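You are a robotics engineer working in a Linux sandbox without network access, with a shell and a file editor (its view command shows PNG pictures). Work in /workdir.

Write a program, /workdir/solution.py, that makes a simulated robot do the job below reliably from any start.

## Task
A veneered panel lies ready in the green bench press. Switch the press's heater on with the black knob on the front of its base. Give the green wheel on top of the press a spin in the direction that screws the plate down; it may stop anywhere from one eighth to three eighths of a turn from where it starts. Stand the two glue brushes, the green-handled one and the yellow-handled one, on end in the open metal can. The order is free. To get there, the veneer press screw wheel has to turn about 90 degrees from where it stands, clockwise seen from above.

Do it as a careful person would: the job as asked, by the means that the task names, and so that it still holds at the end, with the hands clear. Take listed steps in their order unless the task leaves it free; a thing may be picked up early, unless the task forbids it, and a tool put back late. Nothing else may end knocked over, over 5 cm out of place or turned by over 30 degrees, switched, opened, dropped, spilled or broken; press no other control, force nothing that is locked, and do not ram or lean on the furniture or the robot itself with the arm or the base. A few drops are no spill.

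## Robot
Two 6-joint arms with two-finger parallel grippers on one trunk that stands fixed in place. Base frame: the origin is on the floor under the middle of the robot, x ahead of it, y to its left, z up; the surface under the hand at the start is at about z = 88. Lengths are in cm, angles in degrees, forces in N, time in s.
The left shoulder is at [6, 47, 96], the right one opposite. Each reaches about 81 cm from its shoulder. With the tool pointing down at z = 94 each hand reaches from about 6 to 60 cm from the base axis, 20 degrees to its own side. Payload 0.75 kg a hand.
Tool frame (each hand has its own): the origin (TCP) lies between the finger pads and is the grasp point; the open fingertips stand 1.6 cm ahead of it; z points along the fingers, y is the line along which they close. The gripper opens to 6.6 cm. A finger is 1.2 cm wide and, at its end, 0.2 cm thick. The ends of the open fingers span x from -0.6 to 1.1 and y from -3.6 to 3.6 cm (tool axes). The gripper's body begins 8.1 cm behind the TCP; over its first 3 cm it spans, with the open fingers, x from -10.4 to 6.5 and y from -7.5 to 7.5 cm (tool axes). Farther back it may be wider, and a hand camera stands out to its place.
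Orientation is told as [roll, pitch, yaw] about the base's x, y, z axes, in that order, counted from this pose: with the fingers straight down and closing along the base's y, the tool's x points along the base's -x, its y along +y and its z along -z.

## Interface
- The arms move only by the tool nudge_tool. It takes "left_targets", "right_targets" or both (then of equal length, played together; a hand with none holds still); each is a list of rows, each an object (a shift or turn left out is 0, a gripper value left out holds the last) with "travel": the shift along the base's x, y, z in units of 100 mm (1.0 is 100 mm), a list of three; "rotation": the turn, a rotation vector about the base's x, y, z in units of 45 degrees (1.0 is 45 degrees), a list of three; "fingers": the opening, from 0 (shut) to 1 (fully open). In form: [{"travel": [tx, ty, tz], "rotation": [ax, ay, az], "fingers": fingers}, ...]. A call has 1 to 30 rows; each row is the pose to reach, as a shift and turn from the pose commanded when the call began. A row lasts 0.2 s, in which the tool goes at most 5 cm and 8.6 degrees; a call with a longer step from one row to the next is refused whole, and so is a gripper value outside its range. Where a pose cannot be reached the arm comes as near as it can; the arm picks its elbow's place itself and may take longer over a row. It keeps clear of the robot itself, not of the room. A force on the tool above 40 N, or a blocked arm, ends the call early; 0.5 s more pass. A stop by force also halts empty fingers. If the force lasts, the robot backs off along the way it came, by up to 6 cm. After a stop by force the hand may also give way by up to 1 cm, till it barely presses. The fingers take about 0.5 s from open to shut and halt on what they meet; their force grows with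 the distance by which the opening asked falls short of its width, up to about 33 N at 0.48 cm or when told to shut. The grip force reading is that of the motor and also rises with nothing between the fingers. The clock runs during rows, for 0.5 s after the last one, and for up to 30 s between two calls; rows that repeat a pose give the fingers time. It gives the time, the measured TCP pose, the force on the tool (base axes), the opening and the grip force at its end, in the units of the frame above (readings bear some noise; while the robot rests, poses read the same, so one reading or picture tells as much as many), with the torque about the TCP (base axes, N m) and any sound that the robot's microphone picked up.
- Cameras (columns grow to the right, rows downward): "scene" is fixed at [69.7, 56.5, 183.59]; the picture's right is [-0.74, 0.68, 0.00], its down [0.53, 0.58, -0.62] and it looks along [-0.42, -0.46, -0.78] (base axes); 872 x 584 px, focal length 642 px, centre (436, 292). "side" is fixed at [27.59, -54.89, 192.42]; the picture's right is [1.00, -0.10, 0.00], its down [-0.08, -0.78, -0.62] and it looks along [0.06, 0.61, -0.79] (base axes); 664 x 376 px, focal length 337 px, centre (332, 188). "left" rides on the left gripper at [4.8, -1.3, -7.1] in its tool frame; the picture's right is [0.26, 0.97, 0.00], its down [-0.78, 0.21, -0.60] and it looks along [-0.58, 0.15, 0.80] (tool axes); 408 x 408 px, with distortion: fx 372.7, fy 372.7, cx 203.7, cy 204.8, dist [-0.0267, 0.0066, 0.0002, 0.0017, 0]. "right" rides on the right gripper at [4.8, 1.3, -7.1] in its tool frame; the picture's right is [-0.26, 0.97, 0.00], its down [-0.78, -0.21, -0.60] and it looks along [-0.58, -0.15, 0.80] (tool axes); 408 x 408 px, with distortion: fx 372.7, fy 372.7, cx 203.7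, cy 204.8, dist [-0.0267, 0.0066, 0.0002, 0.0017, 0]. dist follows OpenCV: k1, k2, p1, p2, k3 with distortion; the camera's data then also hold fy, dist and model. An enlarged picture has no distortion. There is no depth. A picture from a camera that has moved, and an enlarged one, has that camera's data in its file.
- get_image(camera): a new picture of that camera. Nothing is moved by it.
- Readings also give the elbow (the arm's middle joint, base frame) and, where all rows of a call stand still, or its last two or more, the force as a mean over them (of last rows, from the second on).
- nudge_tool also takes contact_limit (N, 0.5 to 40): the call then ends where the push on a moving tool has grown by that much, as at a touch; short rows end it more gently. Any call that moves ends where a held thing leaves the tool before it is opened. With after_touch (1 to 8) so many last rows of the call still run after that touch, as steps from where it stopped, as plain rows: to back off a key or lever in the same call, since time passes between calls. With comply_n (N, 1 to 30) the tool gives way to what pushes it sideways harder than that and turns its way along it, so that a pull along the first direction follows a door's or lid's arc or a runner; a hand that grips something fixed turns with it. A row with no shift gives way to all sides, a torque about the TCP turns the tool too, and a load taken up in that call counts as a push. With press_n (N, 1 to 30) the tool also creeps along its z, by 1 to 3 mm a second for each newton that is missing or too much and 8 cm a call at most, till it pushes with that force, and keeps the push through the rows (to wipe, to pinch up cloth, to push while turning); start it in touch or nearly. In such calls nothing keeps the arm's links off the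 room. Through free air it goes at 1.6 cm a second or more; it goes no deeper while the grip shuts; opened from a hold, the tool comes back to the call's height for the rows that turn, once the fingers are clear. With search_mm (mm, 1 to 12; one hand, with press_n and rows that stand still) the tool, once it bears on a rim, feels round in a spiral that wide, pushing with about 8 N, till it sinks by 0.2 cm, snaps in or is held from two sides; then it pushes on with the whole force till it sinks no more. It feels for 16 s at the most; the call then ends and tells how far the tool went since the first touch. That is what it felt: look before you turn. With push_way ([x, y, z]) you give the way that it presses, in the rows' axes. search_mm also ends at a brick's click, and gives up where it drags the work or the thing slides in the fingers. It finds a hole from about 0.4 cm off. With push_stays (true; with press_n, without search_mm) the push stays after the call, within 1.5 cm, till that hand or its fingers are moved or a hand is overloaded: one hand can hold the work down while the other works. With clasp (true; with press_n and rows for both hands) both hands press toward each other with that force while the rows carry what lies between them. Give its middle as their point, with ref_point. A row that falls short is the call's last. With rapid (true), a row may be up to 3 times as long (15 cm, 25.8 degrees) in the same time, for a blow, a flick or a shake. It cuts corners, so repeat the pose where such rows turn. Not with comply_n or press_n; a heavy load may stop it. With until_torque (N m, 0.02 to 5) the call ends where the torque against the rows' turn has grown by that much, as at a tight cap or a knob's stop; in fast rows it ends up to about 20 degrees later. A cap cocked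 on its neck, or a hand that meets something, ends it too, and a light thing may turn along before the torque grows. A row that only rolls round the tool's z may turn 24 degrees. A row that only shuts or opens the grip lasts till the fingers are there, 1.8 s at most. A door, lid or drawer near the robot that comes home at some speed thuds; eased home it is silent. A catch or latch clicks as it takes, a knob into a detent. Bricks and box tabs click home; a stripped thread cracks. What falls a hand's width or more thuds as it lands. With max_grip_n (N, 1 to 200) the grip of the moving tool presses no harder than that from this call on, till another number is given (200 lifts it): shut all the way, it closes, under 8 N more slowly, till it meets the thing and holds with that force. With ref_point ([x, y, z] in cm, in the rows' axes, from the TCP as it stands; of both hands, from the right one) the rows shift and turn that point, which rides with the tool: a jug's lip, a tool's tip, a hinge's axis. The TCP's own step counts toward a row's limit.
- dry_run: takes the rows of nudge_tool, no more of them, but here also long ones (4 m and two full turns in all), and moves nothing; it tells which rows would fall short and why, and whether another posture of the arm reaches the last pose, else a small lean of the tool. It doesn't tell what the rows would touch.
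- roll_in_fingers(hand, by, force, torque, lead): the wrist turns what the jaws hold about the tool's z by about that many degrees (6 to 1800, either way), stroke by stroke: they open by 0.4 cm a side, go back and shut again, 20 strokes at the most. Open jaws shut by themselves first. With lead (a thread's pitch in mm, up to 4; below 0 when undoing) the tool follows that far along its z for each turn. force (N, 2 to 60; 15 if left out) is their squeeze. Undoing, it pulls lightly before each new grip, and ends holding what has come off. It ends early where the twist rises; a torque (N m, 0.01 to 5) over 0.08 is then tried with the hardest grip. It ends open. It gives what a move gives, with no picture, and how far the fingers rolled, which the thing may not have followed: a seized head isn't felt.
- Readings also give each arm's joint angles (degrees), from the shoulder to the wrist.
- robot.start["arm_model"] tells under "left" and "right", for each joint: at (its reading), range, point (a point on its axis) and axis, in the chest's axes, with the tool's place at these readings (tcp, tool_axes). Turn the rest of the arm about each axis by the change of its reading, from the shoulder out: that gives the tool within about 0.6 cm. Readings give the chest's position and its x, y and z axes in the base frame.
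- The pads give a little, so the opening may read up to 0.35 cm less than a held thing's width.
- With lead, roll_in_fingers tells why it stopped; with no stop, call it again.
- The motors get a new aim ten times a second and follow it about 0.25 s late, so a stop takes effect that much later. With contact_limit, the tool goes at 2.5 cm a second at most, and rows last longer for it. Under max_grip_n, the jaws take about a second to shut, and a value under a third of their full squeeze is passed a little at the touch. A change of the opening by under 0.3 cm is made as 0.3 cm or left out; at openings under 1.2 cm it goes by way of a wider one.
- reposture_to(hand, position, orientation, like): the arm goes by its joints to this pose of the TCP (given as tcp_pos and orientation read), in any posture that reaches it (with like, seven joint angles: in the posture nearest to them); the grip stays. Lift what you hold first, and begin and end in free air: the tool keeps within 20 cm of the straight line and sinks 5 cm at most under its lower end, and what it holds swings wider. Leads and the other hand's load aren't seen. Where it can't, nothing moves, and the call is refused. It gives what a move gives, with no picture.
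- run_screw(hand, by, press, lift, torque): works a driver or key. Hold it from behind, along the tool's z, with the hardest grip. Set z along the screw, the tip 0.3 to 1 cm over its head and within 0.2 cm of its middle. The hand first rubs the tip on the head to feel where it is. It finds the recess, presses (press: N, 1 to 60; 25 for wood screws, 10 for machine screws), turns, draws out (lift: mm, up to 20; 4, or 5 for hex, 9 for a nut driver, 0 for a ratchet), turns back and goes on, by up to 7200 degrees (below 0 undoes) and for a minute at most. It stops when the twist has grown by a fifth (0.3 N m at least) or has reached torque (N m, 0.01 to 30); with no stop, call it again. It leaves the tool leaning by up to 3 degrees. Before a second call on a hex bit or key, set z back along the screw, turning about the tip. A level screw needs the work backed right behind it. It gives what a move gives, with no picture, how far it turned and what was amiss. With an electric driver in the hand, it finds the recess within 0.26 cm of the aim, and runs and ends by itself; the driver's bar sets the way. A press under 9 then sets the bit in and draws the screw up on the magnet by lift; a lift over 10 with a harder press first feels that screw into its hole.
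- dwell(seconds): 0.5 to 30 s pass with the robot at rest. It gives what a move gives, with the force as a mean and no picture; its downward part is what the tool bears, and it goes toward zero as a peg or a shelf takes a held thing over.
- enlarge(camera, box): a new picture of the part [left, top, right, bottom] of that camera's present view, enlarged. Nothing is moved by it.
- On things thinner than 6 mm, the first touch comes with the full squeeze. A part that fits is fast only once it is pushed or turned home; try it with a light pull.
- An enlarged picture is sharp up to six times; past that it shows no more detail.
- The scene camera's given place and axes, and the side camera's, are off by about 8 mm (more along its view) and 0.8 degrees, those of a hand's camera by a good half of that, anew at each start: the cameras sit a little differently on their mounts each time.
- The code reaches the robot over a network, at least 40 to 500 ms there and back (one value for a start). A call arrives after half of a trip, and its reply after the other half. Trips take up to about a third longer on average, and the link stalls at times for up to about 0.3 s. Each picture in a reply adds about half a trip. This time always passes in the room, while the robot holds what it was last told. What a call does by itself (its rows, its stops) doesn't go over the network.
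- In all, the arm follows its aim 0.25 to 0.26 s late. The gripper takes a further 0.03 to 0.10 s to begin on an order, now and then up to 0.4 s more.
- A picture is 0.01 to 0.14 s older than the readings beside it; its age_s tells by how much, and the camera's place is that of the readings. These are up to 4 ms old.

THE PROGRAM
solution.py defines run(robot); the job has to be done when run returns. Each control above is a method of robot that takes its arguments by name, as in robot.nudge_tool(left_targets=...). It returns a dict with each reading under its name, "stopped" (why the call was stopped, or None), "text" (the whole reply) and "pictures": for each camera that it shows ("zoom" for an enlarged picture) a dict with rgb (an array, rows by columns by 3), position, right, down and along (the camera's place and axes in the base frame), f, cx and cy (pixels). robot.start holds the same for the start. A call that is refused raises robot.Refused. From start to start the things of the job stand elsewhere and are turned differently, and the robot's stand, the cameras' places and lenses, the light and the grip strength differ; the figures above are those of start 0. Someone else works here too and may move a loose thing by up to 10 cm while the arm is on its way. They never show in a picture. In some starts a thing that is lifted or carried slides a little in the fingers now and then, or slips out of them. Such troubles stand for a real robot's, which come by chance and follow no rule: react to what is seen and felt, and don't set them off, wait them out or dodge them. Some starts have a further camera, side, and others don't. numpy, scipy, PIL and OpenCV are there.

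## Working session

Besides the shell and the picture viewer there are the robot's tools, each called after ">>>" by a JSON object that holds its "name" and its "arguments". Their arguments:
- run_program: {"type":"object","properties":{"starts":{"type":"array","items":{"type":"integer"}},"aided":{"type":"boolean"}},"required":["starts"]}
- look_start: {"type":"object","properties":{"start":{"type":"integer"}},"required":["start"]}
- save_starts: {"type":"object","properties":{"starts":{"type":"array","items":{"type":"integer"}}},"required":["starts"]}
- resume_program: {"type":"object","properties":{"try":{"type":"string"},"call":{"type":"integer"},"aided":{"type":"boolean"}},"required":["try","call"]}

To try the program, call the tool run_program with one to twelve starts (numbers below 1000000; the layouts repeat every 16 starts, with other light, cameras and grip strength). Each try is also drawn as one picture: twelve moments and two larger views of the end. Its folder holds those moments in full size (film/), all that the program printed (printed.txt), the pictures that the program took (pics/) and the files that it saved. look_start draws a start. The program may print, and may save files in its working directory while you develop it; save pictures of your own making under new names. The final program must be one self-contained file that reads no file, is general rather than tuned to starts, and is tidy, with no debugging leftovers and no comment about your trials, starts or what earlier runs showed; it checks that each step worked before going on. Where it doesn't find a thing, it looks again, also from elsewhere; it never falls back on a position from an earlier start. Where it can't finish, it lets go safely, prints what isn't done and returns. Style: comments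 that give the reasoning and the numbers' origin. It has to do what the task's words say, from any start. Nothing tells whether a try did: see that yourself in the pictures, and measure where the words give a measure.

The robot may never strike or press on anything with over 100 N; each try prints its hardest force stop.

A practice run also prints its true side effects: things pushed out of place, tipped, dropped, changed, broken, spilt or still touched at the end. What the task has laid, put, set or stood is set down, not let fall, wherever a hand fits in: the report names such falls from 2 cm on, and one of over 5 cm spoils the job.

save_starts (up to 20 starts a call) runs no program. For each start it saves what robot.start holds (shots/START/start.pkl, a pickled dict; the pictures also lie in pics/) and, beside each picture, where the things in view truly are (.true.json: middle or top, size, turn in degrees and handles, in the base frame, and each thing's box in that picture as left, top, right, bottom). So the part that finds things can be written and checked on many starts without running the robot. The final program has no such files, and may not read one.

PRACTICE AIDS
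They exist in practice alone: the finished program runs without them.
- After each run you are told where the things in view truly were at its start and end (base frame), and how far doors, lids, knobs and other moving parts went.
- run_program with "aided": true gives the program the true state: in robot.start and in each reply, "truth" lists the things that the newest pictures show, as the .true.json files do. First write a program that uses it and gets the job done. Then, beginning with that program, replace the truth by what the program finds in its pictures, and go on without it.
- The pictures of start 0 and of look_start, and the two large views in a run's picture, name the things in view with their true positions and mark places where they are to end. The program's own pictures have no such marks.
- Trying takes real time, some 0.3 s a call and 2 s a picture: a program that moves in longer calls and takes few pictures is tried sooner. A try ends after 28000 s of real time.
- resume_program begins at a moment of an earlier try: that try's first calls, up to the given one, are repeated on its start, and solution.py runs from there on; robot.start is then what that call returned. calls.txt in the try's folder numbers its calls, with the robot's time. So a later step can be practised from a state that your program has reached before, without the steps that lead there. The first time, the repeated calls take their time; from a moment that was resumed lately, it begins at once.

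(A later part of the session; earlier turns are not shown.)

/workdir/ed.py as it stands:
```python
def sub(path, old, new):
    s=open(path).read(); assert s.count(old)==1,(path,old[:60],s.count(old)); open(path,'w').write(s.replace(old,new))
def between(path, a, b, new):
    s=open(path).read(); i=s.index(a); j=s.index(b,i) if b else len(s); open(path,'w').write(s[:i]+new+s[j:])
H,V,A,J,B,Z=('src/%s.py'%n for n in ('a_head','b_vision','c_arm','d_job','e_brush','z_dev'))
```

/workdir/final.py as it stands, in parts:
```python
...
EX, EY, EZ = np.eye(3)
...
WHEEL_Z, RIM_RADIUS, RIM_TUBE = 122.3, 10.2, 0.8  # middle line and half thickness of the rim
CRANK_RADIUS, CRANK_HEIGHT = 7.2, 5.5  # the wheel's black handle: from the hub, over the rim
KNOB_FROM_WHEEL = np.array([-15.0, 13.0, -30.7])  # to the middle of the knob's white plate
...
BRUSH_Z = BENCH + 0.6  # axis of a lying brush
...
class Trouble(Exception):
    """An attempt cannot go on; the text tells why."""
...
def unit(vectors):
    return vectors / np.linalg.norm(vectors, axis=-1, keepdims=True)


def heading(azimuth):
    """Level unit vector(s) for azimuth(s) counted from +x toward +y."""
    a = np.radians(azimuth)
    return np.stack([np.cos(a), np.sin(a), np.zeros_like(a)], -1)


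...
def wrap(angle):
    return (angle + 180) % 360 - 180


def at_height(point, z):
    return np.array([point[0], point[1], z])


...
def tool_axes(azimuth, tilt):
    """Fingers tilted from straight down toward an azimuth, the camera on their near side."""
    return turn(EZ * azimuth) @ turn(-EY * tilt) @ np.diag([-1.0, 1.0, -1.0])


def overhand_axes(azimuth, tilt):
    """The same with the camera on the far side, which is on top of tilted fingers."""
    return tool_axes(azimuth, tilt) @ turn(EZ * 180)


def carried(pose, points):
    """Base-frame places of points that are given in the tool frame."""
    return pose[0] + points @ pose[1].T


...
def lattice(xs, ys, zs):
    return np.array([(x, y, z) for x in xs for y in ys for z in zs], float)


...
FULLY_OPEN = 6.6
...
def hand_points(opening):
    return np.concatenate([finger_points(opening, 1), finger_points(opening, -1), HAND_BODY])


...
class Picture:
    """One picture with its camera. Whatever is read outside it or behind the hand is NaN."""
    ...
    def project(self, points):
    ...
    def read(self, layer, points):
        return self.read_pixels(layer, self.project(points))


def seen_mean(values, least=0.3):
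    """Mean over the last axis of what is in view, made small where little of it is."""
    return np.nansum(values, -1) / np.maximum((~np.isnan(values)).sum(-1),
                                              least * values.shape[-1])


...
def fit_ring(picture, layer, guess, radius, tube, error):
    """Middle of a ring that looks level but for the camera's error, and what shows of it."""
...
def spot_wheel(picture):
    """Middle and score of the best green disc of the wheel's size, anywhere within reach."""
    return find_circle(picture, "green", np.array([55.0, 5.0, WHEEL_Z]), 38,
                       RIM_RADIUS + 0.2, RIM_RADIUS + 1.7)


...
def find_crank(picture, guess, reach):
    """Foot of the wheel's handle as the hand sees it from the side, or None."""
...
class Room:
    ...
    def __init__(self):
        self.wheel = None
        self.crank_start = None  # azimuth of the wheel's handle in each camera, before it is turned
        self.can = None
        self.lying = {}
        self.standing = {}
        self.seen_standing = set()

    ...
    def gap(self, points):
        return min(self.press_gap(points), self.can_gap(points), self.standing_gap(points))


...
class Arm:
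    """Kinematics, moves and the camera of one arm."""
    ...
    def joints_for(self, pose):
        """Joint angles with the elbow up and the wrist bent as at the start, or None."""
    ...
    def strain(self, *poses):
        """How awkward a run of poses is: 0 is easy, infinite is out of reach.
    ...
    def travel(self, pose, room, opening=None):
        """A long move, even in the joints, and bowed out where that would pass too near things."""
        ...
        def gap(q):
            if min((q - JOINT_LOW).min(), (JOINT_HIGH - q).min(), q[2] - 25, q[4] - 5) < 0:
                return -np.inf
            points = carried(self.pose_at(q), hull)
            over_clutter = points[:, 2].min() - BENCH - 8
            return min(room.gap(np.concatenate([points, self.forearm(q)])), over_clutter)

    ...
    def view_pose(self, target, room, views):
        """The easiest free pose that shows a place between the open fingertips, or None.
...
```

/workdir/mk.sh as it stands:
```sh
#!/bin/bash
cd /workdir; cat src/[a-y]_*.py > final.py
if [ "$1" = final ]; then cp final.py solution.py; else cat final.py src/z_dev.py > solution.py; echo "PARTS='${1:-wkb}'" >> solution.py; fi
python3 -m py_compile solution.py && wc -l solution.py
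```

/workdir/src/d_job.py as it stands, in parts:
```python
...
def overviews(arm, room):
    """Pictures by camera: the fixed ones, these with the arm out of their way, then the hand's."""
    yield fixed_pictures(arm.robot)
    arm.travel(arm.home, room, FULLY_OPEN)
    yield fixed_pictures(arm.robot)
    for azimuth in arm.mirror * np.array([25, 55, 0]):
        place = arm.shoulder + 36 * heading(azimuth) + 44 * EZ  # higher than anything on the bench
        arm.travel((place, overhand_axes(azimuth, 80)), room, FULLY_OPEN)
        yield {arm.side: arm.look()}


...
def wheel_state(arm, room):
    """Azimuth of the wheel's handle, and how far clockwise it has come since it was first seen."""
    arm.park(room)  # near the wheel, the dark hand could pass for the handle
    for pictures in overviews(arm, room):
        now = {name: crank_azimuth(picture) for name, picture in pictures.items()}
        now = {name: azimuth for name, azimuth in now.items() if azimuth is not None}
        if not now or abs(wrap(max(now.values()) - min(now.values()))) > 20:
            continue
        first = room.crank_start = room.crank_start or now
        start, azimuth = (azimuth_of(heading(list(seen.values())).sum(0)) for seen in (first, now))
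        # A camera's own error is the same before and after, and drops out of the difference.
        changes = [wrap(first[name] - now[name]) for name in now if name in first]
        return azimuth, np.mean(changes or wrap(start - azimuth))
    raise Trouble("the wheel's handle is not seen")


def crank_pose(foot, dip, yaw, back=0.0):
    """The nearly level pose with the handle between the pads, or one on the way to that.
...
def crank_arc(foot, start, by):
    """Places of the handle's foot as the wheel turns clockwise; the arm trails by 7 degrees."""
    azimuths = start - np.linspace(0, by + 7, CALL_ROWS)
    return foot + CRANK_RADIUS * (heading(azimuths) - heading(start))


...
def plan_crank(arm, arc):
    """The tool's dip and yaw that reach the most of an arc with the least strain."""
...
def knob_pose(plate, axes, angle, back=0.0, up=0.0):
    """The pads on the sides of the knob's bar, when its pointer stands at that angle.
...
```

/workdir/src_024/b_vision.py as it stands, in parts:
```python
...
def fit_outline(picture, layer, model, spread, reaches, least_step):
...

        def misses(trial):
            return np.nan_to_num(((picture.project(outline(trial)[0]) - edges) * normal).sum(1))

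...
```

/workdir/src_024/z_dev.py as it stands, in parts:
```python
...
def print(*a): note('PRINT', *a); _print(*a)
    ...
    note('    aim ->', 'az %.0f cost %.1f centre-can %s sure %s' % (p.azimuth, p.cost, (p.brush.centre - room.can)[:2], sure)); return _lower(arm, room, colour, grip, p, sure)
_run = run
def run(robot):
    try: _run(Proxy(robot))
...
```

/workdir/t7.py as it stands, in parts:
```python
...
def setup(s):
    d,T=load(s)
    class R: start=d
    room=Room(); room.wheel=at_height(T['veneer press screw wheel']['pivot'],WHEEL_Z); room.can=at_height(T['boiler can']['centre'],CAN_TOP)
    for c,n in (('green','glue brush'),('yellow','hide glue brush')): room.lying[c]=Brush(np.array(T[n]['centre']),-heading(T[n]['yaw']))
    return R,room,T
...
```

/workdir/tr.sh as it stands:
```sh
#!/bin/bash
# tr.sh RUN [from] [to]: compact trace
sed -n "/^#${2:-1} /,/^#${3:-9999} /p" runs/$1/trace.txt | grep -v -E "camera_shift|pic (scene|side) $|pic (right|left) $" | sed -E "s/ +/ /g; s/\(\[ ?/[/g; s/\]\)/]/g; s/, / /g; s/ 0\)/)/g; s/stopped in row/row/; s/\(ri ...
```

View /workdir/runs/032_start150/pics/001_scene.png

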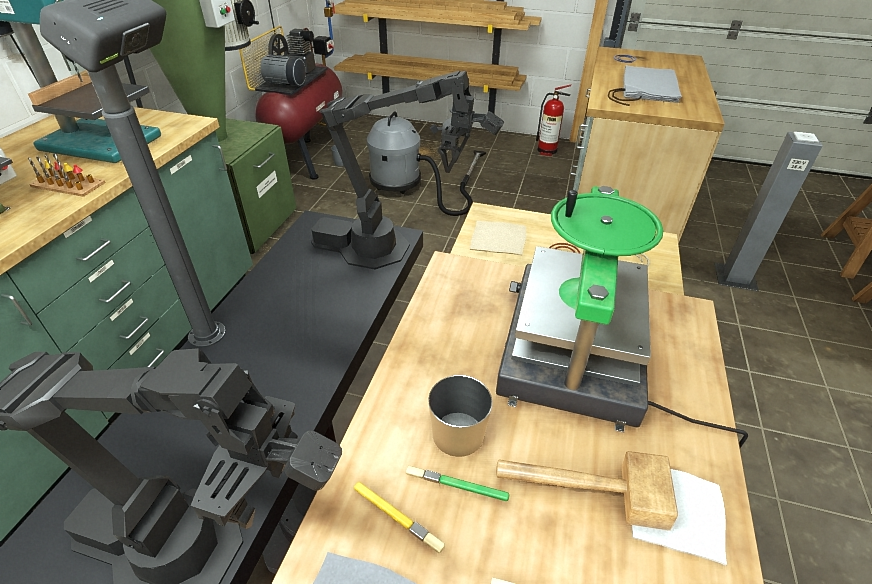

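```bash
cd /workdir && cat > t32.py <<'E'
exec(open('t7.py').read().split("if __name__")[0])
import glob,json,os
def load(f):
    d=json.load(open(f[:-4]+'.json')); d['rgb']=cv2.imread(f)[:,:,::-1].copy(); return d
p=Picture(load('runs/032_start150/pics/002_side.png')); print(p.eye,p.data['rgb'].shape)
c,_=spot_wheel(p); c2,_=fit_ring(p,'green',c,RIM_RADIUS,RIM_TUBE,1.0); print(c,c2)
u=p.project(c2[None])[0].astype(int); im=p.data['rgb'][:,:,::-1]
crop=im[max(0,u[1]-70):u[1]+60,max(0,u[0]-80):u[0]+80]; cv2.imwrite('m1.png',cv2.resize(crop,None,fx=4,fy=4,interpolation=cv2.INTER_CUBIC))
R,room,T=setup(6)
for side in ('left','right'):
    arm=Arm(R,side)
    for az in (25,55,0):
        azimuth=arm.mirror*az; place=arm.shoulder+36*heading(azimuth)+44*EZ
        print(side,az,arm.joints_for((place,overhand_axes(azimuth,80))))
E
python3 t32.py
```

```text
[  74.9 -130.3  219.8] (376, 664, 3)
[ 67.1  16.  122.3] [ 66.7  17.7 121.3]Traceback (most recent call last):
  File "/workdir/t32.py", line 9, in <module>
    R,room,T=setup(6)
             ~~~~~^^^
  File "<string>", line 9, in setup
  File "/workdir/t32.py", line 4, in load
    d=json.load(open(f[:-4]+'.json')); d['rgb']=cv2.imread(f)[:,:,::-1].copy(); return d
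                     ~^^^^^
TypeError: 'int' object is not subscriptable
```

View /workdir/m1.png

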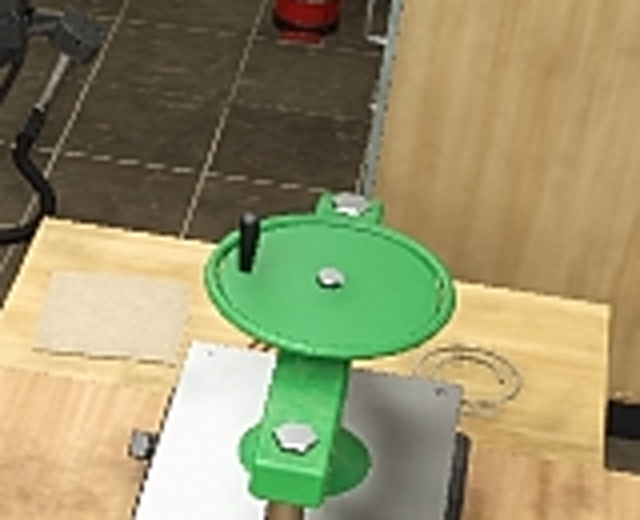

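```bash
cd /workdir && python3 - <<'E'
exec(open('ed.py').read())
between(V,'def crank_azimuth(picture):','def find_crank(','''def crank_scores(picture):
    """For each degree of azimuth about the hub: how well the wheel's handle shows there, 0 to 1."""
    centre, score = spot_wheel(picture)
    if score < 0.3:
        return np.zeros(360)
    centre, _ = fit_ring(picture, "green", centre, RIM_RADIUS, RIM_TUBE, 1.0)
    # The handle is a dark post with brighter flanks. Its top may blend into a dark floor, so it
    # is the bright disc in front of its foot that tells where it stands along the line of sight.
    feet = centre + CRANK_RADIUS * heading(np.arange(360.0))[:, None]
    posts = feet + np.linspace(0.6, CRANK_HEIGHT - 0.3, 10)[:, None] * EZ
    across = unit(np.cross(posts - picture.eye, EZ))
    left, inner_left, inner_right, right = (picture.read("bright", posts + out * across)
                                            for out in (-1.4, -0.35, 0.35, 1.4))
    post = seen_mean(np.tanh(2 * np.minimum(left - inner_left, right - inner_right)), 0.8)
    downward = unit(np.cross(feet - picture.eye, across[:, :1]))
    foot = (picture.read("bright", feet + np.array([[0.9], [1.2]]) * downward)
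            - picture.read("bright", feet - np.array([[0.3], [0.6]]) * downward))
    return np.clip(post, 0, 1) * (0.6 + 0.4 * seen_mean(np.tanh(2 * foot)))


def crank_azimuth(pictures):
    """Azimuth of the wheel's handle that fits all these pictures best, or None."""
    score = sum(crank_scores(picture) for picture in pictures)
    if score.max() < 0.3:
        return None
    apart = wrap(np.arange(360.0) - score.argmax())
    weights = np.clip(score - 0.7 * score.max(), 0, None) * (abs(apart) < 25)
    return score.argmax() + weights @ apart / weights.sum()


''')
E
cat > t31.py <<'E'
exec(open('tv.py').read())
import glob,json,os
from multiprocessing import Pool
def ld(f):
    d=json.load(open(f[:-4]+'.json')); d['rgb']=cv2.imread(f)[:,:,::-1].copy(); return d
END=dict(zip(range(128,152),[84,87.7,84.1,87.3,89.8,87.9,90,83,86.4,86.2,84.4,87,91.4,80.3,89.7,92.5,85.9,82.8,85.5,89.6,84,91.1,0,77.2]))
jobs=[]
for d in sorted(glob.glob('runs/02[4]_*')+glob.glob('runs/03[12]_*')):
    s=int(d.split('start')[1]); sc=sorted(glob.glob(d+'/pics/*scene.png')); si=sorted(glob.glob(d+'/pics/*side.png'))
    for k in (0,3,4):
        if k<len(sc): jobs.append((s,k,[sc[k]]+si[k:k+1],180-(END[s] if k else 0)))
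seen=set()
for d in sorted(glob.glob('shots/*'))+sorted(glob.glob('runs/*')):
    s=int(d.split('/')[-1].split('start')[-1]); f=sorted(glob.glob(d+'/pics/000_s*.png'))
    if s in seen or s>=128 or not f or (d.startswith('runs') and not os.path.exists(d+'/pics/000_right.png')): continue
    seen.add(s); jobs.append((s,0,f,180))
def one(j):
    s,k,fs,t=j; P=[Picture(ld(f)) for f in fs]; S=[crank_scores(p) for p in P]
    global crank_scores
    r=[]
    for sub in [[0],[1],[0,1]] if len(S)>1 else [[0],None,[0]]:
        if sub is None: r+=[np.nan,np.nan]; continue
        score=sum(S[i] for i in sub); apart=wrap(np.arange(360.0)-score.argmax()); w=np.clip(score-0.7*score.max(),0,None)*(abs(apart)<25)
        r+=[wrap(score.argmax()+w@apart/max(w.sum(),1e-9)-t),score.max()]
    return [s,k]+r
E
sed -i '/global crank_scores/d' t31.py; cat >> t31.py <<'E'
with Pool() as P: R=np.array(P.map(one,jobs))
print(len(R),'no side',np.isnan(R[:,4]).sum())
for c,n in ((2,'scene'),(4,'side'),(6,'both')):
    for k in (0,1):
        m=(R[:,1]>0)==k; print(n,'after' if k else 'start','mean %.1f sd %.1f max %.1f | score min %.2f med %.2f'%(np.nanmean(R[m,c]),np.nanstd(R[m,c]),np.nanmax(abs(R[m,c])),np.nanmin(R[m,c+1]),np.nanmedian(R[m,c+1])))
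print(R[(abs(R[:,2])>7)|(abs(R[:,4])>7)|(R[:,3]<0.35)|(R[:,5]<0.35)])
E
time python3 t31.py
```

```text
130 no side 0
scene start mean -0.3 sd 4.0 max 10.8 | score min 0.59 med 0.91
scene after mean -2.2 sd 16.7 max 115.2 | score min 0.18 med 0.90
side start mean -0.5 sd 3.0 max 8.9 | score min 0.53 med 0.93
side after mean -1.2 sd 2.6 max 8.7 | score min 0.53 med 0.88
both start mean -0.8 sd 2.0 max 4.8 | score min 1.30 med 1.77
both after mean -0.2 sd 1.1 max 2.9 | score min 0.81 med 1.76
[[ 128.      3.   -115.16    0.18   -0.29    0.87   -0.29    0.87]
 [ 131.      3.     15.92    0.41   -0.91    0.81   -0.91    0.81]
 [ 136.      0.     -8.62    0.9    -2.81    0.9    -4.13    1.78]
 [ 143.      3.      0.75    0.89   -7.69    0.77   -0.78    1.5 ]
 [ 143.      4.      0.76    0.88   -7.75    0.77   -0.79    1.5 ]
 [ 145.      0.    -10.76    0.95   -1.2     0.95   -1.99    1.84]
 [ 148.      0.      7.      0.59    2.75    0.96    3.6     1.51]
 [ 149.      0.     -1.24    0.86   -7.36    0.85   -4.83    1.7 ]
 [ 150.      0.      1.78    0.9    -8.86    0.53   -3.19    1.3 ]
 [ 150.      3.      1.74    0.9    -8.68    0.53   -2.95    1.32]
 [ 150.      4.      1.77    0.91   -8.64    0.54   -2.82    1.31]
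 [  11.      0.      0.71    0.95    7.33    0.85    2.62    1.63]
 [  18.      0.     -8.37    0.93    2.52    0.95   -1.55    1.72]
 [  72.      0.      8.55    0.83   -2.39    0.97   -1.18    1.57]
 [  75.      0.      7.07    0.8    -2.07    0.95   -1.26    1.55]
 [ 101.      0.      7.39    0.72    1.05    0.86    3.08    1.45]
 [ 103.      0.      7.68    0.78    1.      0.94    2.18    1.6 ]
 [ 105.      0.      7.58    0.91    0.75    0.95    2.23    1.72]]
real	0m21.289s
user	0m34.878s
sys	0m5.019s
```

```bash
cd /workdir && cat > t32.py <<'E'
exec(open('t7.py').read().split("if __name__")[0])
R,room,T=setup(6)
W=np.array([[63,18,122.3],[63,23,122.3],[73,23,122.3],[68,28,122.3]]); C=np.array([[34,-10,99],[54,-11,99],[44,5,99],[44,-15,99],[34,4,99]])
for side in ('left','right'):
    arm=Arm(R,side); m=arm.mirror
    for az,tilt in ((35,85),(55,65),(10,80),(75,65)):
      for off in (25,):
        azimuth=m*az; place=arm.shoulder+34*heading(azimuth-m*off)+44*EZ; ax=overhand_axes(azimuth,tilt); q=arm.joints_for((place,ax))
        eye=place+ax@[4.8,1.3*m,-7.1]; A=np.array([[-0.26*m,0.97,0],[-0.78,-0.21*m,-0.6],[-0.58,-0.15*m,0.8]])@ax.T
        px=lambda P:(((P-eye)@A.T)[:,:2]/((P-eye)@A.T)[:,2:]*372).round().astype(int).tolist()
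        print(side,az,tilt,off,None if q is None else q.round(),'strain %.1f'%arm.strain((place,ax)),'gap %.0f'%room.gap(carried((place,ax),hand_points(6.6))),'\n   W',px(W),'C',px(C))
E
python3 t32.py
```

```text
left 35 85 25 [-18. -25.  83.  64.  62. 131.] strain 0.0 gap 26 
   W [[12, -65], [-23, -60], [-62, -105], [-82, -80]] C [[207, 138], [123, 46], [104, 122], [175, 80], [157, 179]]
left 55 65 25 [  6. -14.  57.  43.  84. 149.] strain 0.0 gap 23 
   W [[-182, -196], [-234, -176], [-305, -244], [-332, -191]] C [[102, -26], [18, -104], [2, -15], [73, -79], [54, 25]]
left 10 80 25 [-42. -23.  77.  58.  67. 136.] strain 0.0 gap 34 
   W [[228, -28], [196, -33], [163, -82], [146, -64]] C [[381, 256], [295, 119], [257, 185], [354, 179], [307, 267]]
left 75 65 25 [ 26. -14.  57.  43.  84. 149.] strain 0.0 gap 27 
   W [[-528, -145], [-617, -95], [-777, -169], [-820, -74]] C [[-26, -55], [-137, -113], [-134, -8], [-69, -102], [-65, 16]]
right 35 85 25 [-18. -25.  83.  64.  62. 131.] strain 0.0 gap 44 
   W [[-174, -88], [-190, -91], [-149, -118], [-182, -106]] C [[-131, 200], [-37, 84], [-143, 99], [-58, 150], [-187, 154]]
right 55 65 25 [  6. -14.  57.  43.  84. 149.] strain 0.0 gap 42 
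   W [[-49, -286], [-69, -294], [-18, -331], [-62, -319]] C [[-30, 52], [73, -36], [-40, -49], [44, 26], [-83, -6]]
right 10 80 25 [-42. -23.  77.  58.  67. 136.] strain 0.0 gap 52 
   W [[-417, -5], [-439, -2], [-387, -45], [-431, -22]] C [[-272, 272], [-192, 120], [-308, 182], [-201, 189], [-351, 261]]
right 75 65 25 [ 26. -14.  57.  43.  84. 149.] strain 0.0 gap 42 
   W [[193, -331], [167, -345], [243, -382], [180, -375]] C [[85, 53], [229, -6], [99, -59], [177, 53], [42, -26]]
```

```bash
cd /workdir && python3 - <<'E'
exec(open('ed.py').read())
sub(J,'''    for azimuth in arm.mirror * np.array([25, 55, 0]):
        place = arm.shoulder + 36 * heading(azimuth) + 44 * EZ  # higher than anything on the bench
        arm.travel((place, overhand_axes(azimuth, 80)), room, FULLY_OPEN)
''','''    for azimuth, tilt in ((35, 85), (10, 80), (55, 65)):
        # Over everything on the bench, and aside: straight ahead, the last joint is past its range.
        place = arm.shoulder + 34 * heading(arm.mirror * (azimuth - 25)) + 44 * EZ
        arm.travel((place, overhand_axes(arm.mirror * azimuth, tilt)), room, FULLY_OPEN)
''')
between(J,'''        now = {name: crank_azimuth(picture)''','''    raise Trouble("the wheel's handle is not seen")''','''        azimuth = crank_azimuth(pictures.values())
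        if azimuth is not None:
            if room.crank_start is None:
                room.crank_start = azimuth
            return azimuth, wrap(room.crank_start - azimuth)
''')
sub(A,"# azimuth of the wheel's handle in each camera, before it is turned","# azimuth of the wheel's handle before it is turned")
s=open(Z).read()
s=s.replace("_run = run\n","""_fixed = fixed_pictures
def fixed_pictures(robot):
    P = _fixed(robot)
    if 'n' in PARTS: P.pop('side', None)
    if 'x' in PARTS: P = {k: Picture(dict(p.data, rgb=np.array(p.data['rgb']) * 0)) for k, p in P.items()}
    return P
_run = run
""")
open(Z,'w').write(s)
E
sed -n '/^def wheel_state/,/^def crank_pose/p' src/d_job.py; ./mk.sh wkbx
```

```text
def wheel_state(arm, room):
    """Azimuth of the wheel's handle, and how far clockwise it has come since it was first seen."""
    arm.park(room)  # near the wheel, the dark hand could pass for the handle
    for pictures in overviews(arm, room):
        azimuth = crank_azimuth(pictures.values())
        if azimuth is not None:
            if room.crank_start is None:
                room.crank_start = azimuth
            return azimuth, wrap(room.crank_start - azimuth)
    raise Trouble("the wheel's handle is not seen")


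def crank_pose(foot, dip, yaw, back=0.0):
1611 solution.py
```

>>> {"name": "run_program", "arguments": {"starts": [150,135,143], "aided": true}}

```text
start 150: the program ran to its end; ended at 265 s after 156 calls; force stops 0; side effects: none; picture: runs/033_start150/film.png
truly, at the start (base frame, cm): veneer press heater switch middle [51.8, 31.0, 91.6], turned to -0.0 degrees (shut 0.0, open 90.0); veneer press screw wheel middle [67.7, 18.0, 122.3], turned to 0.0 degrees (shut 0.0, open 1800.0); glue brush middle [50.3, -24.0, 88.6], turned 0.0 degrees; boiler can middle [47.8, -13.3, 93.5], turned 0.0 degrees; hide glue brush middle [41.7, -32.8, 88.6], turned 160.0 degrees; glue rag middle [40.3, -49.7, 88.3], its own corners [[31.9, -57.5, 88.4], [47.6, -58.0, 88.3], [48.4, -42.3, 88.3], [32.7, -41.8, 88.4]], 100% lying open; tack cloth middle [41.2, 68.3, 80.3], its own corners [[33.6, 58.9, 80.4], [50.2, 60.7, 80.4], [48.6, 77.3, 80.3], [32.0, 75.5, 80.4]], 100% lying open
truly, at the end (base frame, cm): veneer press heater switch middle [51.8, 31.0, 91.6], turned to 90.0 degrees (shut 0.0, open 90.0); veneer press screw wheel middle [68.0, 18.3, 122.3], turned to 90.6 degrees (shut 0.0, open 1800.0); glue brush middle [42.9, -13.5, 98.1], turned 4.0 degrees; boiler can middle [47.3, -13.1, 93.5], turned 4.0 degrees; hide glue brush middle [51.7, -12.9, 98.1], turned -25.0 degrees; glue rag middle [40.3, -49.7, 88.3], its own corners [[31.9, -57.5, 88.4], [47.6, -58.0, 88.3], [48.4, -42.3, 88.3], [32.7, -41.8, 88.4]], 100% lying open; tack cloth middle [41.2, 68.3, 80.3], its own corners [[33.6, 58.9, 80.4], [50.2, 60.7, 80.4], [48.6, 77.3, 80.3], [32.0, 75.5, 80.4]], 100% lying open
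truly, parts that move: veneer press heater switch turns from 0 (shut) to 90 (open) degrees: -0 at the start, -0 to 90 on the way, 90 at the end; veneer press screw wheel turns from 0 (shut) to 1800 (open) degrees: 0 at the start, 0 to 90.6 on the way, 90.6 at the end; veneer press platen slides from 0 (shut) to 40 (open) mm: 0 at the start, 0 to 2 on the way, 2 at the end
Trouble in standing the yellow brush in the can: it does not lie where it was seen
The whole job is done.

start 135: the program ran to its end; ended at 302 s after 192 calls; force stops 1, the hardest at 40 N; side effects: none; picture: runs/033_start135/film.png
truly, at the start (base frame, cm): veneer press heater switch middle [56.8, 36.0, 91.6], turned to -0.0 degrees (shut 0.0, open 90.0); veneer press screw wheel middle [72.7, 23.0, 122.3], turned to 0.0 degrees (shut 0.0, open 1800.0); glue brush middle [55.3, -19.0, 88.6], turned 0.0 degrees; boiler can middle [42.8, -1.7, 93.5], turned 55.0 degrees; hide glue brush middle [58.7, -28.1, 88.6], turned -169.0 degrees; glue rag middle [45.3, -44.7, 88.3], its own corners [[36.9, -52.5, 88.4], [52.6, -53.0, 88.3], [53.4, -37.3, 88.3], [37.7, -36.8, 88.4]], 100% lying open
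truly, at the end (base frame, cm): veneer press heater switch middle [56.8, 36.0, 91.6], turned to 86.9 degrees (shut 0.0, open 90.0); veneer press screw wheel middle [72.9, 23.3, 122.3], turned to 79.6 degrees (shut 0.0, open 1800.0); glue brush middle [39.8, -4.4, 98.0], turned 32.0 degrees; boiler can middle [43.3, -2.0, 93.5], turned 59.0 degrees; hide glue brush middle [47.7, -2.0, 98.1], turned -2.0 degrees; glue rag middle [45.3, -44.7, 88.3], its own corners [[36.9, -52.5, 88.4], [52.6, -53.0, 88.3], [53.4, -37.3, 88.3], [37.7, -36.8, 88.4]], 100% lying open
truly, parts that move: veneer press heater switch turns from 0 (shut) to 90 (open) degrees: -0 at the start, -0 to 86.9 on the way, 86.9 at the end; veneer press screw wheel turns from 0 (shut) to 1800 (open) degrees: 0 at the start, 0 to 80 on the way, 79.6 at the end; veneer press platen slides from 0 (shut) to 40 (open) mm: 0 at the start, 0 to 1.8 on the way, 1.8 at the end; knob drawer slides from 0 (shut) to 306 (open) mm: 0 at the start, 0 to 0 on the way, 0 at the end; glide drawer slides from 0 (shut) to 306 (open) mm: 0 at the start, 0 to 0 on the way, 0 at the end; brad tacker trigger slides from 0 (shut) to 4 (open) mm: -0 at the start, -0 to -0 on the way, -0 at the end; brad tacker safety nose slides from 0 (shut) to 4 (open) mm: -0 at the start, -0 to -0 on the way, -0 at the end
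Trouble in turning the wheel: it has turned by 32 degrees
The whole job is done.

start 143: the program ran to its end; ended at 322 s after 177 calls; force stops 0; side effects: none; picture: runs/033_start143/film.png
truly, at the start (base frame, cm): veneer press heater switch middle [46.8, 31.0, 91.6], turned to -0.0 degrees (shut 0.0, open 90.0); veneer press screw wheel middle [62.7, 18.0, 122.3], turned to 0.0 degrees (shut 0.0, open 1800.0); glue brush middle [31.6, -23.4, 88.6], turned -161.0 degrees; boiler can middle [34.0, -9.9, 93.5], turned 109.0 degrees; hide glue brush middle [37.2, -33.6, 88.6], turned 11.0 degrees; glue rag middle [35.3, -49.7, 88.3], its own corners [[26.9, -57.5, 88.4], [42.6, -58.0, 88.3], [43.4, -42.3, 88.3], [27.7, -41.8, 88.4]], 100% lying open; brad tacker trigger middle [60.8, -72.0, 104.3], slid to -0.0 (shut 0.0, open 0.4); tack cloth middle [36.2, 68.3, 80.3], its own corners [[28.6, 58.9, 80.4], [45.2, 60.7, 80.4], [43.6, 77.3, 80.3], [27.0, 75.5, 80.4]], 100% lying open
truly, at the end (base frame, cm): veneer press heater switch middle [46.8, 31.0, 91.6], turned to 90.0 degrees (shut 0.0, open 90.0); veneer press screw wheel middle [63.0, 18.3, 122.3], turned to 97.8 degrees (shut 0.0, open 1800.0); glue brush middle [36.1, -7.5, 98.0], turned 25.0 degrees; boiler can middle [32.5, -10.0, 93.5], turned 115.0 degrees; hide glue brush middle [28.5, -11.7, 98.0], turned 13.0 degrees; glue rag middle [35.3, -49.7, 88.3], its own corners [[26.9, -57.5, 88.4], [42.6, -58.0, 88.3], [43.4, -42.3, 88.3], [27.7, -41.8, 88.4]], 100% lying open; brad tacker trigger middle [60.8, -72.0, 104.3], slid to -0.0 (shut 0.0, open 0.4)
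truly, parts that move: veneer press heater switch turns from 0 (shut) to 90 (open) degrees: -0 at the start, -0 to 90 on the way, 90 at the end; veneer press screw wheel turns from 0 (shut) to 1800 (open) degrees: 0 at the start, 0 to 98.1 on the way, 97.8 at the end; brad tacker trigger slides from 0 (shut) to 4 (open) mm: -0 at the start, -0 to -0 on the way, -0 at the end; veneer press platen slides from 0 (shut) to 40 (open) mm: 0 at the start, 0 to 2.2 on the way, 2.2 at the end; knob drawer slides from 0 (shut) to 306 (open) mm: 0 at the start, 0 to 0 on the way, 0 at the end; glide drawer slides from 0 (shut) to 306 (open) mm: 0 at the start, 0 to 0 on the way, 0 at the end; clamp cupboard door turns from 0 (shut) to 100 (open) degrees: 0 at the start, 0 to 0 on the way, 0 at the end; brad tacker safety nose slides from 0 (shut) to 4 (open) mm: -0 at the start, -0 to -0 on the way, -0 at the end
Trouble in standing the green brush in the can: stopped in row 5 (right hand): the held thing left the tool; the commanded pose is now the measured one
The whole job is done.
```

```bash
cd /workdir && W=175 ./tr.sh 033_start135 12 42 | head -50; echo; W=175 ./tr.sh 020_start103 5 18 | grep -v azimuth
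```

```text
 crank_azimuth -> None
#14 travel l t22 n25 p [ 40.41 41.46 138.96] F [ 2 1 -5] w 6.60 q [-18 -23 82 63 64 131] 
 crank_azimuth -> 172.38838429014754
 wheel_state -> ((172.38838429014754) (0.0))
 plan_crank -> (5 -20)
#16 travel l t29 n27 p [ 56.04 21.54 129.92] F [-16 10 -16] w 6.60 q [ 30 11 50 -11 54 10] 
 find_crank -> None| x [-3.98] on 19/30
#18 travel l t30 n2 p [ 54.16 22.75 129.76] F [18 -9 15] w 6.60 q [ 30 8 54 -11 57 10] 
 find_crank -> None| x [-0.88] on 7/14
#20 travel l t31 n2 p [ 56.73 27.56 130.13] F [17 -8 15] w 6.60 q [21 7 56 -1 52 2] 
 find_crank -> [ 67.19 22.82 120.73]| x [-5.54] on 21/22
#22 approach_crank l t32 n3 p [ 60.41 25.51 128.4 ] F [3 1 9] w 6.60 q [22 7 70 -5 24 5] 
 find_crank -> [ 67.48 24.18 120.95]| x [-4.85] on 18/18
 approach_crank -> [ 67.48 24.18 120.95]
#24 crank_stroke l t34 n6 p [ 67.08 23.92 124.32] F [-18 8 -7] w 6.60 q [21 20 62 -4 14 4] 
#25 set_fingers l t39 n3 p [ 67.63 25.12 124.61] F [-7 6 1] w 1.55 q [20 20 62 -1 14 2] max_grip_n=10 
#26 crank_stroke l t43 n25 p [ 70.1 28.38 125.19] F [6 0 2] w 1.29 q [ 14 24 55 24 18 -22] STOP row 17 (left hand): the force on the tool passed its limit at 40 N (the reading
#27 set_fingers l t45 n3 p [ 70.1 28.38 125.13] F [9 1 6] w 6.54 q [ 14 24 55 23 18 -22] max_grip_n=200 
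#28 crank_stroke l t47 n5 p [ 67.88 28.92 127.51] F [23 -4 8] w 6.55 q [ 14 19 57 20 21 -19] 
#29 crank_stroke l t49 n7 p [ 56.39 33.06 131.87] F [17 -5 12] w 6.55 q [ 13 1 64 10 46 -10] 
#30 travel l t52 n12 p [ 29.22 47.19 117.01] F [10 0 9] w 6.55 q [ 0 -20 89 0 111 -1] 
 crank_azimuth -> None
#33 travel l t53 n1 p [ 29.38 47.2 116.28] F [2 2 9] w 6.55 q [ 0 -20 91 0 109 0] 
 crank_azimuth -> None
#36 travel l t59 n25 p [ 40.68 41.36 138.57] F [ 2 0 -7] w 6.55 q [-17 -24 83 62 63 131] 
 crank_azimuth -> 139.96161286079428
 wheel_state -> ((139.96161286079428) (32.426771429353266))
PRINT Trouble in turning the wheel: it has turned by 32 degrees
#38 set_fingers l t61 n3 p [ 40.63 41.36 138.66] F [ 2 -1 -6] w 6.55 q [-18 -24 83 63 63 131] max_grip_n=200 
#39 withdraw l t63 n6 p [ 33.9 46.28 142.24] F [ 2 -1 -8] w 6.55 q [-42 -26 78 78 84 131] 
#40 travel l t68 n25 p [ 29.39 46.58 116.66] F [2 2 5] w 6.55 q [ 1 -20 90 0 111 0] 

#5 travel l t5 n13 p [ 53.51 26.17 129.05] F [-13 8 -12] w 6.60 q [26 -1 70 -8 44 8] 
 find_crank -> [ 67.39 23.38 120.19]| x [-5.47] on 27/27
#7 approach_crank l t7 n4 p [ 61.22 25.39 126.51] F [ 1 -2 8] w 6.60 q [22 8 71 -4 21 4] 
 find_crank -> [ 67.28 24.45 121.1 ]| x [-5.08] on 25/26
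 approach_crank -> [ 67.28 24.45 121.1 ]
#9 crank_stroke l t9 n4 p [ 67.03 24.34 124.78] F [-20 7 -9] w 6.60 q [21 20 62 -3 15 3] 
#10 set_fingers l t14 n3 p [ 67.49 25.06 125.03] F [-9 7 0] w 1.59 q [20 20 61 -2 15 2] max_grip_n=10 
#11 crank_stroke l t20 n29 p [ 70.86 30.59 125.23] F [16 0 11] w 1.50 q [ 11 25 53 32 21 -30] STOP row 24 (left hand): the force on the tool passed its limit at 40 N (the read
#12 set_fingers l t21 n3 p [ 70.84 30.88 125.49] F [12 3 7] w 6.58 q [ 11 25 53 31 21 -29] max_grip_n=200 
#13 crank_stroke l t23 n4 p [ 69.53 30.99 126.7 ] F [20 -3 5] w 6.60 q [ 11 22 53 28 24 -26] 
#14 crank_stroke l t25 n7 p [ 57.98 35.36 130.98] F [10 -2 4] w 6.60 q [ 9 3 64 16 45 -15] 
 wheel_state -> ((133.88584653957096) (52.552733517706386))
PRINT Trouble in turning the wheel: it has turned by 53 degrees
#17 set_fingers l t27 n3 p [ 57.9 35.42 130.82] F [14 -2 10] w 6.60 q [ 9 2 64 15 46 -15] max_grip_n=200 
#18 withdraw l t29 n6 p [ 50.86 37.91 135.86] F [ 6 -4 0] w 6.60 q [ 6 -7 64 17 55 -15] 
```

```bash
cd /workdir && ./mk.sh wkbn
```

```text
1611 solution.py
```

>>> {"name": "run_program", "arguments": {"starts": [145,136,131], "aided": true}}

```text
start 145: the program ran to its end; ended at 249 s after 137 calls; force stops 0; side effects: none; picture: runs/034_start145/film.png
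truly, at the start (base frame, cm): veneer press heater switch middle [56.8, 36.0, 91.6], turned to -0.0 degrees (shut 0.0, open 90.0); veneer press screw wheel middle [72.7, 23.0, 122.3], turned to 0.0 degrees (shut 0.0, open 1800.0); glue brush middle [46.8, -18.6, 88.6], turned 13.0 degrees; boiler can middle [48.0, 0.4, 93.5], turned -1.0 degrees; hide glue brush middle [52.8, -30.4, 88.6], turned 178.0 degrees; glue rag middle [45.3, -44.7, 88.3], its own corners [[36.9, -52.5, 88.4], [52.6, -53.0, 88.3], [53.4, -37.3, 88.3], [37.7, -36.8, 88.4]], 100% lying open
truly, at the end (base frame, cm): veneer press heater switch middle [56.8, 36.0, 91.6], turned to 87.8 degrees (shut 0.0, open 90.0); veneer press screw wheel middle [72.9, 23.3, 122.3], turned to 78.0 degrees (shut 0.0, open 1800.0); glue brush middle [47.4, -1.8, 96.2], turned 54.0 degrees; boiler can middle [48.0, 0.4, 93.5], turned -1.0 degrees; hide glue brush middle [47.5, 4.7, 98.1], turned 120.0 degrees; glue rag middle [45.3, -44.7, 88.3], its own corners [[36.9, -52.5, 88.4], [52.6, -53.0, 88.3], [53.4, -37.3, 88.3], [37.7, -36.8, 88.4]], 100% lying open
truly, parts that move: veneer press heater switch turns from 0 (shut) to 90 (open) degrees: -0 at the start, -0 to 88.1 on the way, 87.8 at the end; veneer press screw wheel turns from 0 (shut) to 1800 (open) degrees: 0 at the start, 0 to 78 on the way, 78 at the end; veneer press platen slides from 0 (shut) to 40 (open) mm: 0 at the start, 0 to 1.7 on the way, 1.7 at the end; brad tacker safety nose slides from 0 (shut) to 4 (open) mm: -0 at the start, -0 to -0 on the way, -0 at the end; brad tacker trigger slides from 0 (shut) to 4 (open) mm: -0 at the start, -0 to -0 on the way, -0 at the end
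The whole job is done.

start 136: the program ran to its end; ended at 278 s after 137 calls; force stops 0; side effects: none; picture: runs/034_start136/film.png
truly, at the start (base frame, cm): veneer press heater switch middle [56.8, 36.0, 91.6], turned to -0.0 degrees (shut 0.0, open 90.0); veneer press screw wheel middle [72.7, 23.0, 122.3], turned to 0.0 degrees (shut 0.0, open 1800.0); glue brush middle [48.0, -24.6, 88.6], turned -180.0 degrees; boiler can middle [43.8, -14.6, 93.5], turned -80.0 degrees; hide glue brush middle [58.3, -36.9, 88.6], turned -93.0 degrees; glue rag middle [45.3, -44.7, 88.3], its own corners [[36.9, -52.5, 88.4], [52.6, -53.0, 88.3], [53.4, -37.3, 88.3], [37.7, -36.8, 88.4]], 100% lying open
truly, at the end (base frame, cm): veneer press heater switch middle [56.8, 36.0, 91.6], turned to 89.5 degrees (shut 0.0, open 90.0); veneer press screw wheel middle [73.0, 23.3, 122.3], turned to 83.2 degrees (shut 0.0, open 1800.0); glue brush middle [42.3, -10.3, 98.0], turned -60.0 degrees; boiler can middle [42.6, -14.8, 93.5], turned -81.0 degrees; hide glue brush middle [38.4, -15.6, 98.0], turned -167.0 degrees; glue rag middle [45.3, -44.7, 88.3], its own corners [[36.9, -52.5, 88.4], [52.6, -53.0, 88.3], [53.4, -37.3, 88.3], [37.7, -36.8, 88.4]], 100% lying open
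truly, parts that move: veneer press heater switch turns from 0 (shut) to 90 (open) degrees: -0 at the start, -0 to 89.5 on the way, 89.5 at the end; veneer press screw wheel turns from 0 (shut) to 1800 (open) degrees: 0 at the start, 0 to 83.2 on the way, 83.2 at the end; veneer press platen slides from 0 (shut) to 40 (open) mm: 0 at the start, 0 to 1.8 on the way, 1.8 at the end; brad tacker trigger slides from 0 (shut) to 4 (open) mm: -0 at the start, -0 to -0 on the way, -0 at the end; palm sander pad turns from 0 (shut) to 360 (open) degrees: -0 at the start, -0 to -0 on the way, -0 at the end
The whole job is done.

start 131: the program ran to its end; ended at 225 s after 147 calls; force stops 0; side effects: none; picture: runs/034_start131/film.png
truly, at the start (base frame, cm): veneer press heater switch middle [46.8, 36.0, 91.6], turned to -0.0 degrees (shut 0.0, open 90.0); veneer press screw wheel middle [62.7, 23.0, 122.3], turned to 0.0 degrees (shut 0.0, open 1800.0); glue brush middle [36.0, -22.6, 88.6], turned 10.0 degrees; boiler can middle [33.8, -4.3, 93.5], turned 84.0 degrees; hide glue brush middle [45.5, -28.5, 88.6], turned 3.0 degrees; glue rag middle [35.3, -44.7, 88.3], its own corners [[26.9, -52.5, 88.4], [42.6, -53.0, 88.3], [43.4, -37.3, 88.3], [27.7, -36.8, 88.4]], 100% lying open; brad tacker trigger middle [60.8, -67.0, 104.3], slid to -0.0 (shut 0.0, open 0.4); veneer press platen middle [63.0, 23.0, 103.2], slid to 0.0 (shut 0.0, open 4.0); brad tacker safety nose middle [57.6, -67.0, 89.1], slid to -0.0 (shut 0.0, open 0.4); tack cloth middle [36.2, 73.3, 80.3], its own corners [[28.6, 63.9, 80.4], [45.2, 65.7, 80.4], [43.6, 82.3, 80.3], [27.0, 80.5, 80.4]], 100% lying open; laid-up veneer panel middle [63.0, 23.0, 97.4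], turned 0.0 degrees
truly, at the end (base frame, cm): veneer press heater switch middle [46.8, 36.0, 91.6], turned to 90.0 degrees (shut 0.0, open 90.0); veneer press screw wheel middle [63.0, 23.3, 122.3], turned to 90.0 degrees (shut 0.0, open 1800.0); glue brush middle [29.2, -7.8, 98.0], turned 30.0 degrees; boiler can middle [33.0, -5.6, 93.5], turned 73.0 degrees; hide glue brush middle [37.2, -5.1, 97.9], turned -159.0 degrees; glue rag middle [35.3, -44.7, 88.3], its own corners [[26.9, -52.5, 88.4], [42.6, -53.0, 88.3], [43.4, -37.3, 88.3], [27.7, -36.8, 88.4]], 100% lying open; brad tacker trigger middle [60.8, -67.0, 104.3], slid to -0.0 (shut 0.0, open 0.4); veneer press platen middle [63.0, 23.0, 103.0], slid to 0.2 (shut 0.0, open 4.0); brad tacker safety nose middle [57.6, -67.0, 89.1], slid to -0.0 (shut 0.0, open 0.4)
truly, parts that move: veneer press heater switch turns from 0 (shut) to 90 (open) degrees: -0 at the start, -0 to 90 on the way, 90 at the end; veneer press screw wheel turns from 0 (shut) to 1800 (open) degrees: 0 at the start, 0 to 90 on the way, 90 at the end; brad tacker trigger slides from 0 (shut) to 4 (open) mm: -0 at the start, -0 to -0 on the way, -0 at the end; veneer press platen slides from 0 (shut) to 40 (open) mm: 0 at the start, 0 to 2 on the way, 2 at the end; brad tacker safety nose slides from 0 (shut) to 4 (open) mm: -0 at the start, -0 to -0 on the way, -0 at the end; knob drawer slides from 0 (shut) to 306 (open) mm: 0 at the start, 0 to 0 on the way, 0 at the end; glide drawer slides from 0 (shut) to 306 (open) mm: 0 at the start, 0 to 0 on the way, 0 at the end; clamp cupboard door turns from 0 (shut) to 100 (open) degrees: 0 at the start, 0 to 0 on the way, 0 at the end
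Trouble in standing the yellow brush in the can: it does not lie where it was seen
The whole job is done.
```

```bash
cd /workdir && cat > t33.py <<'E'
exec(open('t7.py').read().split("if __name__")[0])
exec(open('src/d_job.py').read())
done=set()
for s in range(16):
    R,room,T=setup(s); key=tuple(room.wheel[:2].round())
    if key in done: continue
    done.add(key); arm=Arm(R,'left'); bad=[]
    for err in lattice((-2,0,2),(-2,0,2),(0,)):
        w=at_height(room.wheel,WHEEL_Z)+err
        for start,by in ((180,90),(150,60),(125,35),(200,110)):
            e=w+CRANK_RADIUS*heading(start)
            try: dip,yaw=plan_crank(arm,crank_arc(e,start,by))
            except Trouble: bad.append(('plan',start)); continue
            for aside,back in ((0,13),(0,17),(5,15),(-5,15)):
                if arm.joints_for(crank_pose(e+aside*heading(yaw+90),dip,yaw,back)) is None: bad.append(('crank',start,aside,back))
        for aside,back,up in [(0,8,5),(0,12,8)]+[(a,11,7) for a in (6,-6,12,-12)]:
            p=knob_pose(w+KNOB_FROM_WHEEL+aside*EY,np.eye(3),0,back,up)
            if arm.joints_for(p) is None: bad.append(('knob',aside,back))
            elif room.gap(carried(p,hand_points(6.6)))<1.5: bad.append(('knobgap',aside,back))
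    print(key,{b:bad.count(b) for b in set(bad)})
    arm=Arm(R,'right'); n=0
    for reach,azs in ((42,(35,5,65)),(60,(60,35,10))):
        for az in azs:
            g=at_height(arm.shoulder+reach*heading(az),BRUSH_Z)
            n+=any(arm.view_pose(g,room,[tool_axes(az+sw,t) for t in range(0,61,10)]) is not None for sw in (0,30,-30,60,-60))
    print('   bench places with a view',n)
E
python3 t33.py
```

```text
(np.float64(63.0), np.float64(23.0)) {}
   bench places with a view 6
(np.float64(73.0), np.float64(23.0)) {}
   bench places with a view 6
(np.float64(68.0), np.float64(28.0)) {}
   bench places with a view 6
(np.float64(68.0), np.float64(18.0)) {}
   bench places with a view 6
(np.float64(68.0), np.float64(23.0)) {}
   bench places with a view 6
(np.float64(63.0), np.float64(18.0)) {}
   bench places with a view 6
```

```bash
cd /workdir && sed -i 's/def misses(trial):/def misses(tried):/; s/outline(trial)\[0\]/outline(tried)[0]/' src/b_vision.py && ./mk.sh final && awk 'length>100' solution.py; python3 -m pyflakes solution.py 2>&1 | head -5; grep -c -E "truth|pickle|imwrite|PARTS" solution.py; cp -r src src_035; md5sum solution.py
```

```text
1532 solution.py
python3.13: No module named pyflakes
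0
e891f778d2089ce897dff51ead16fc20  solution.py
```

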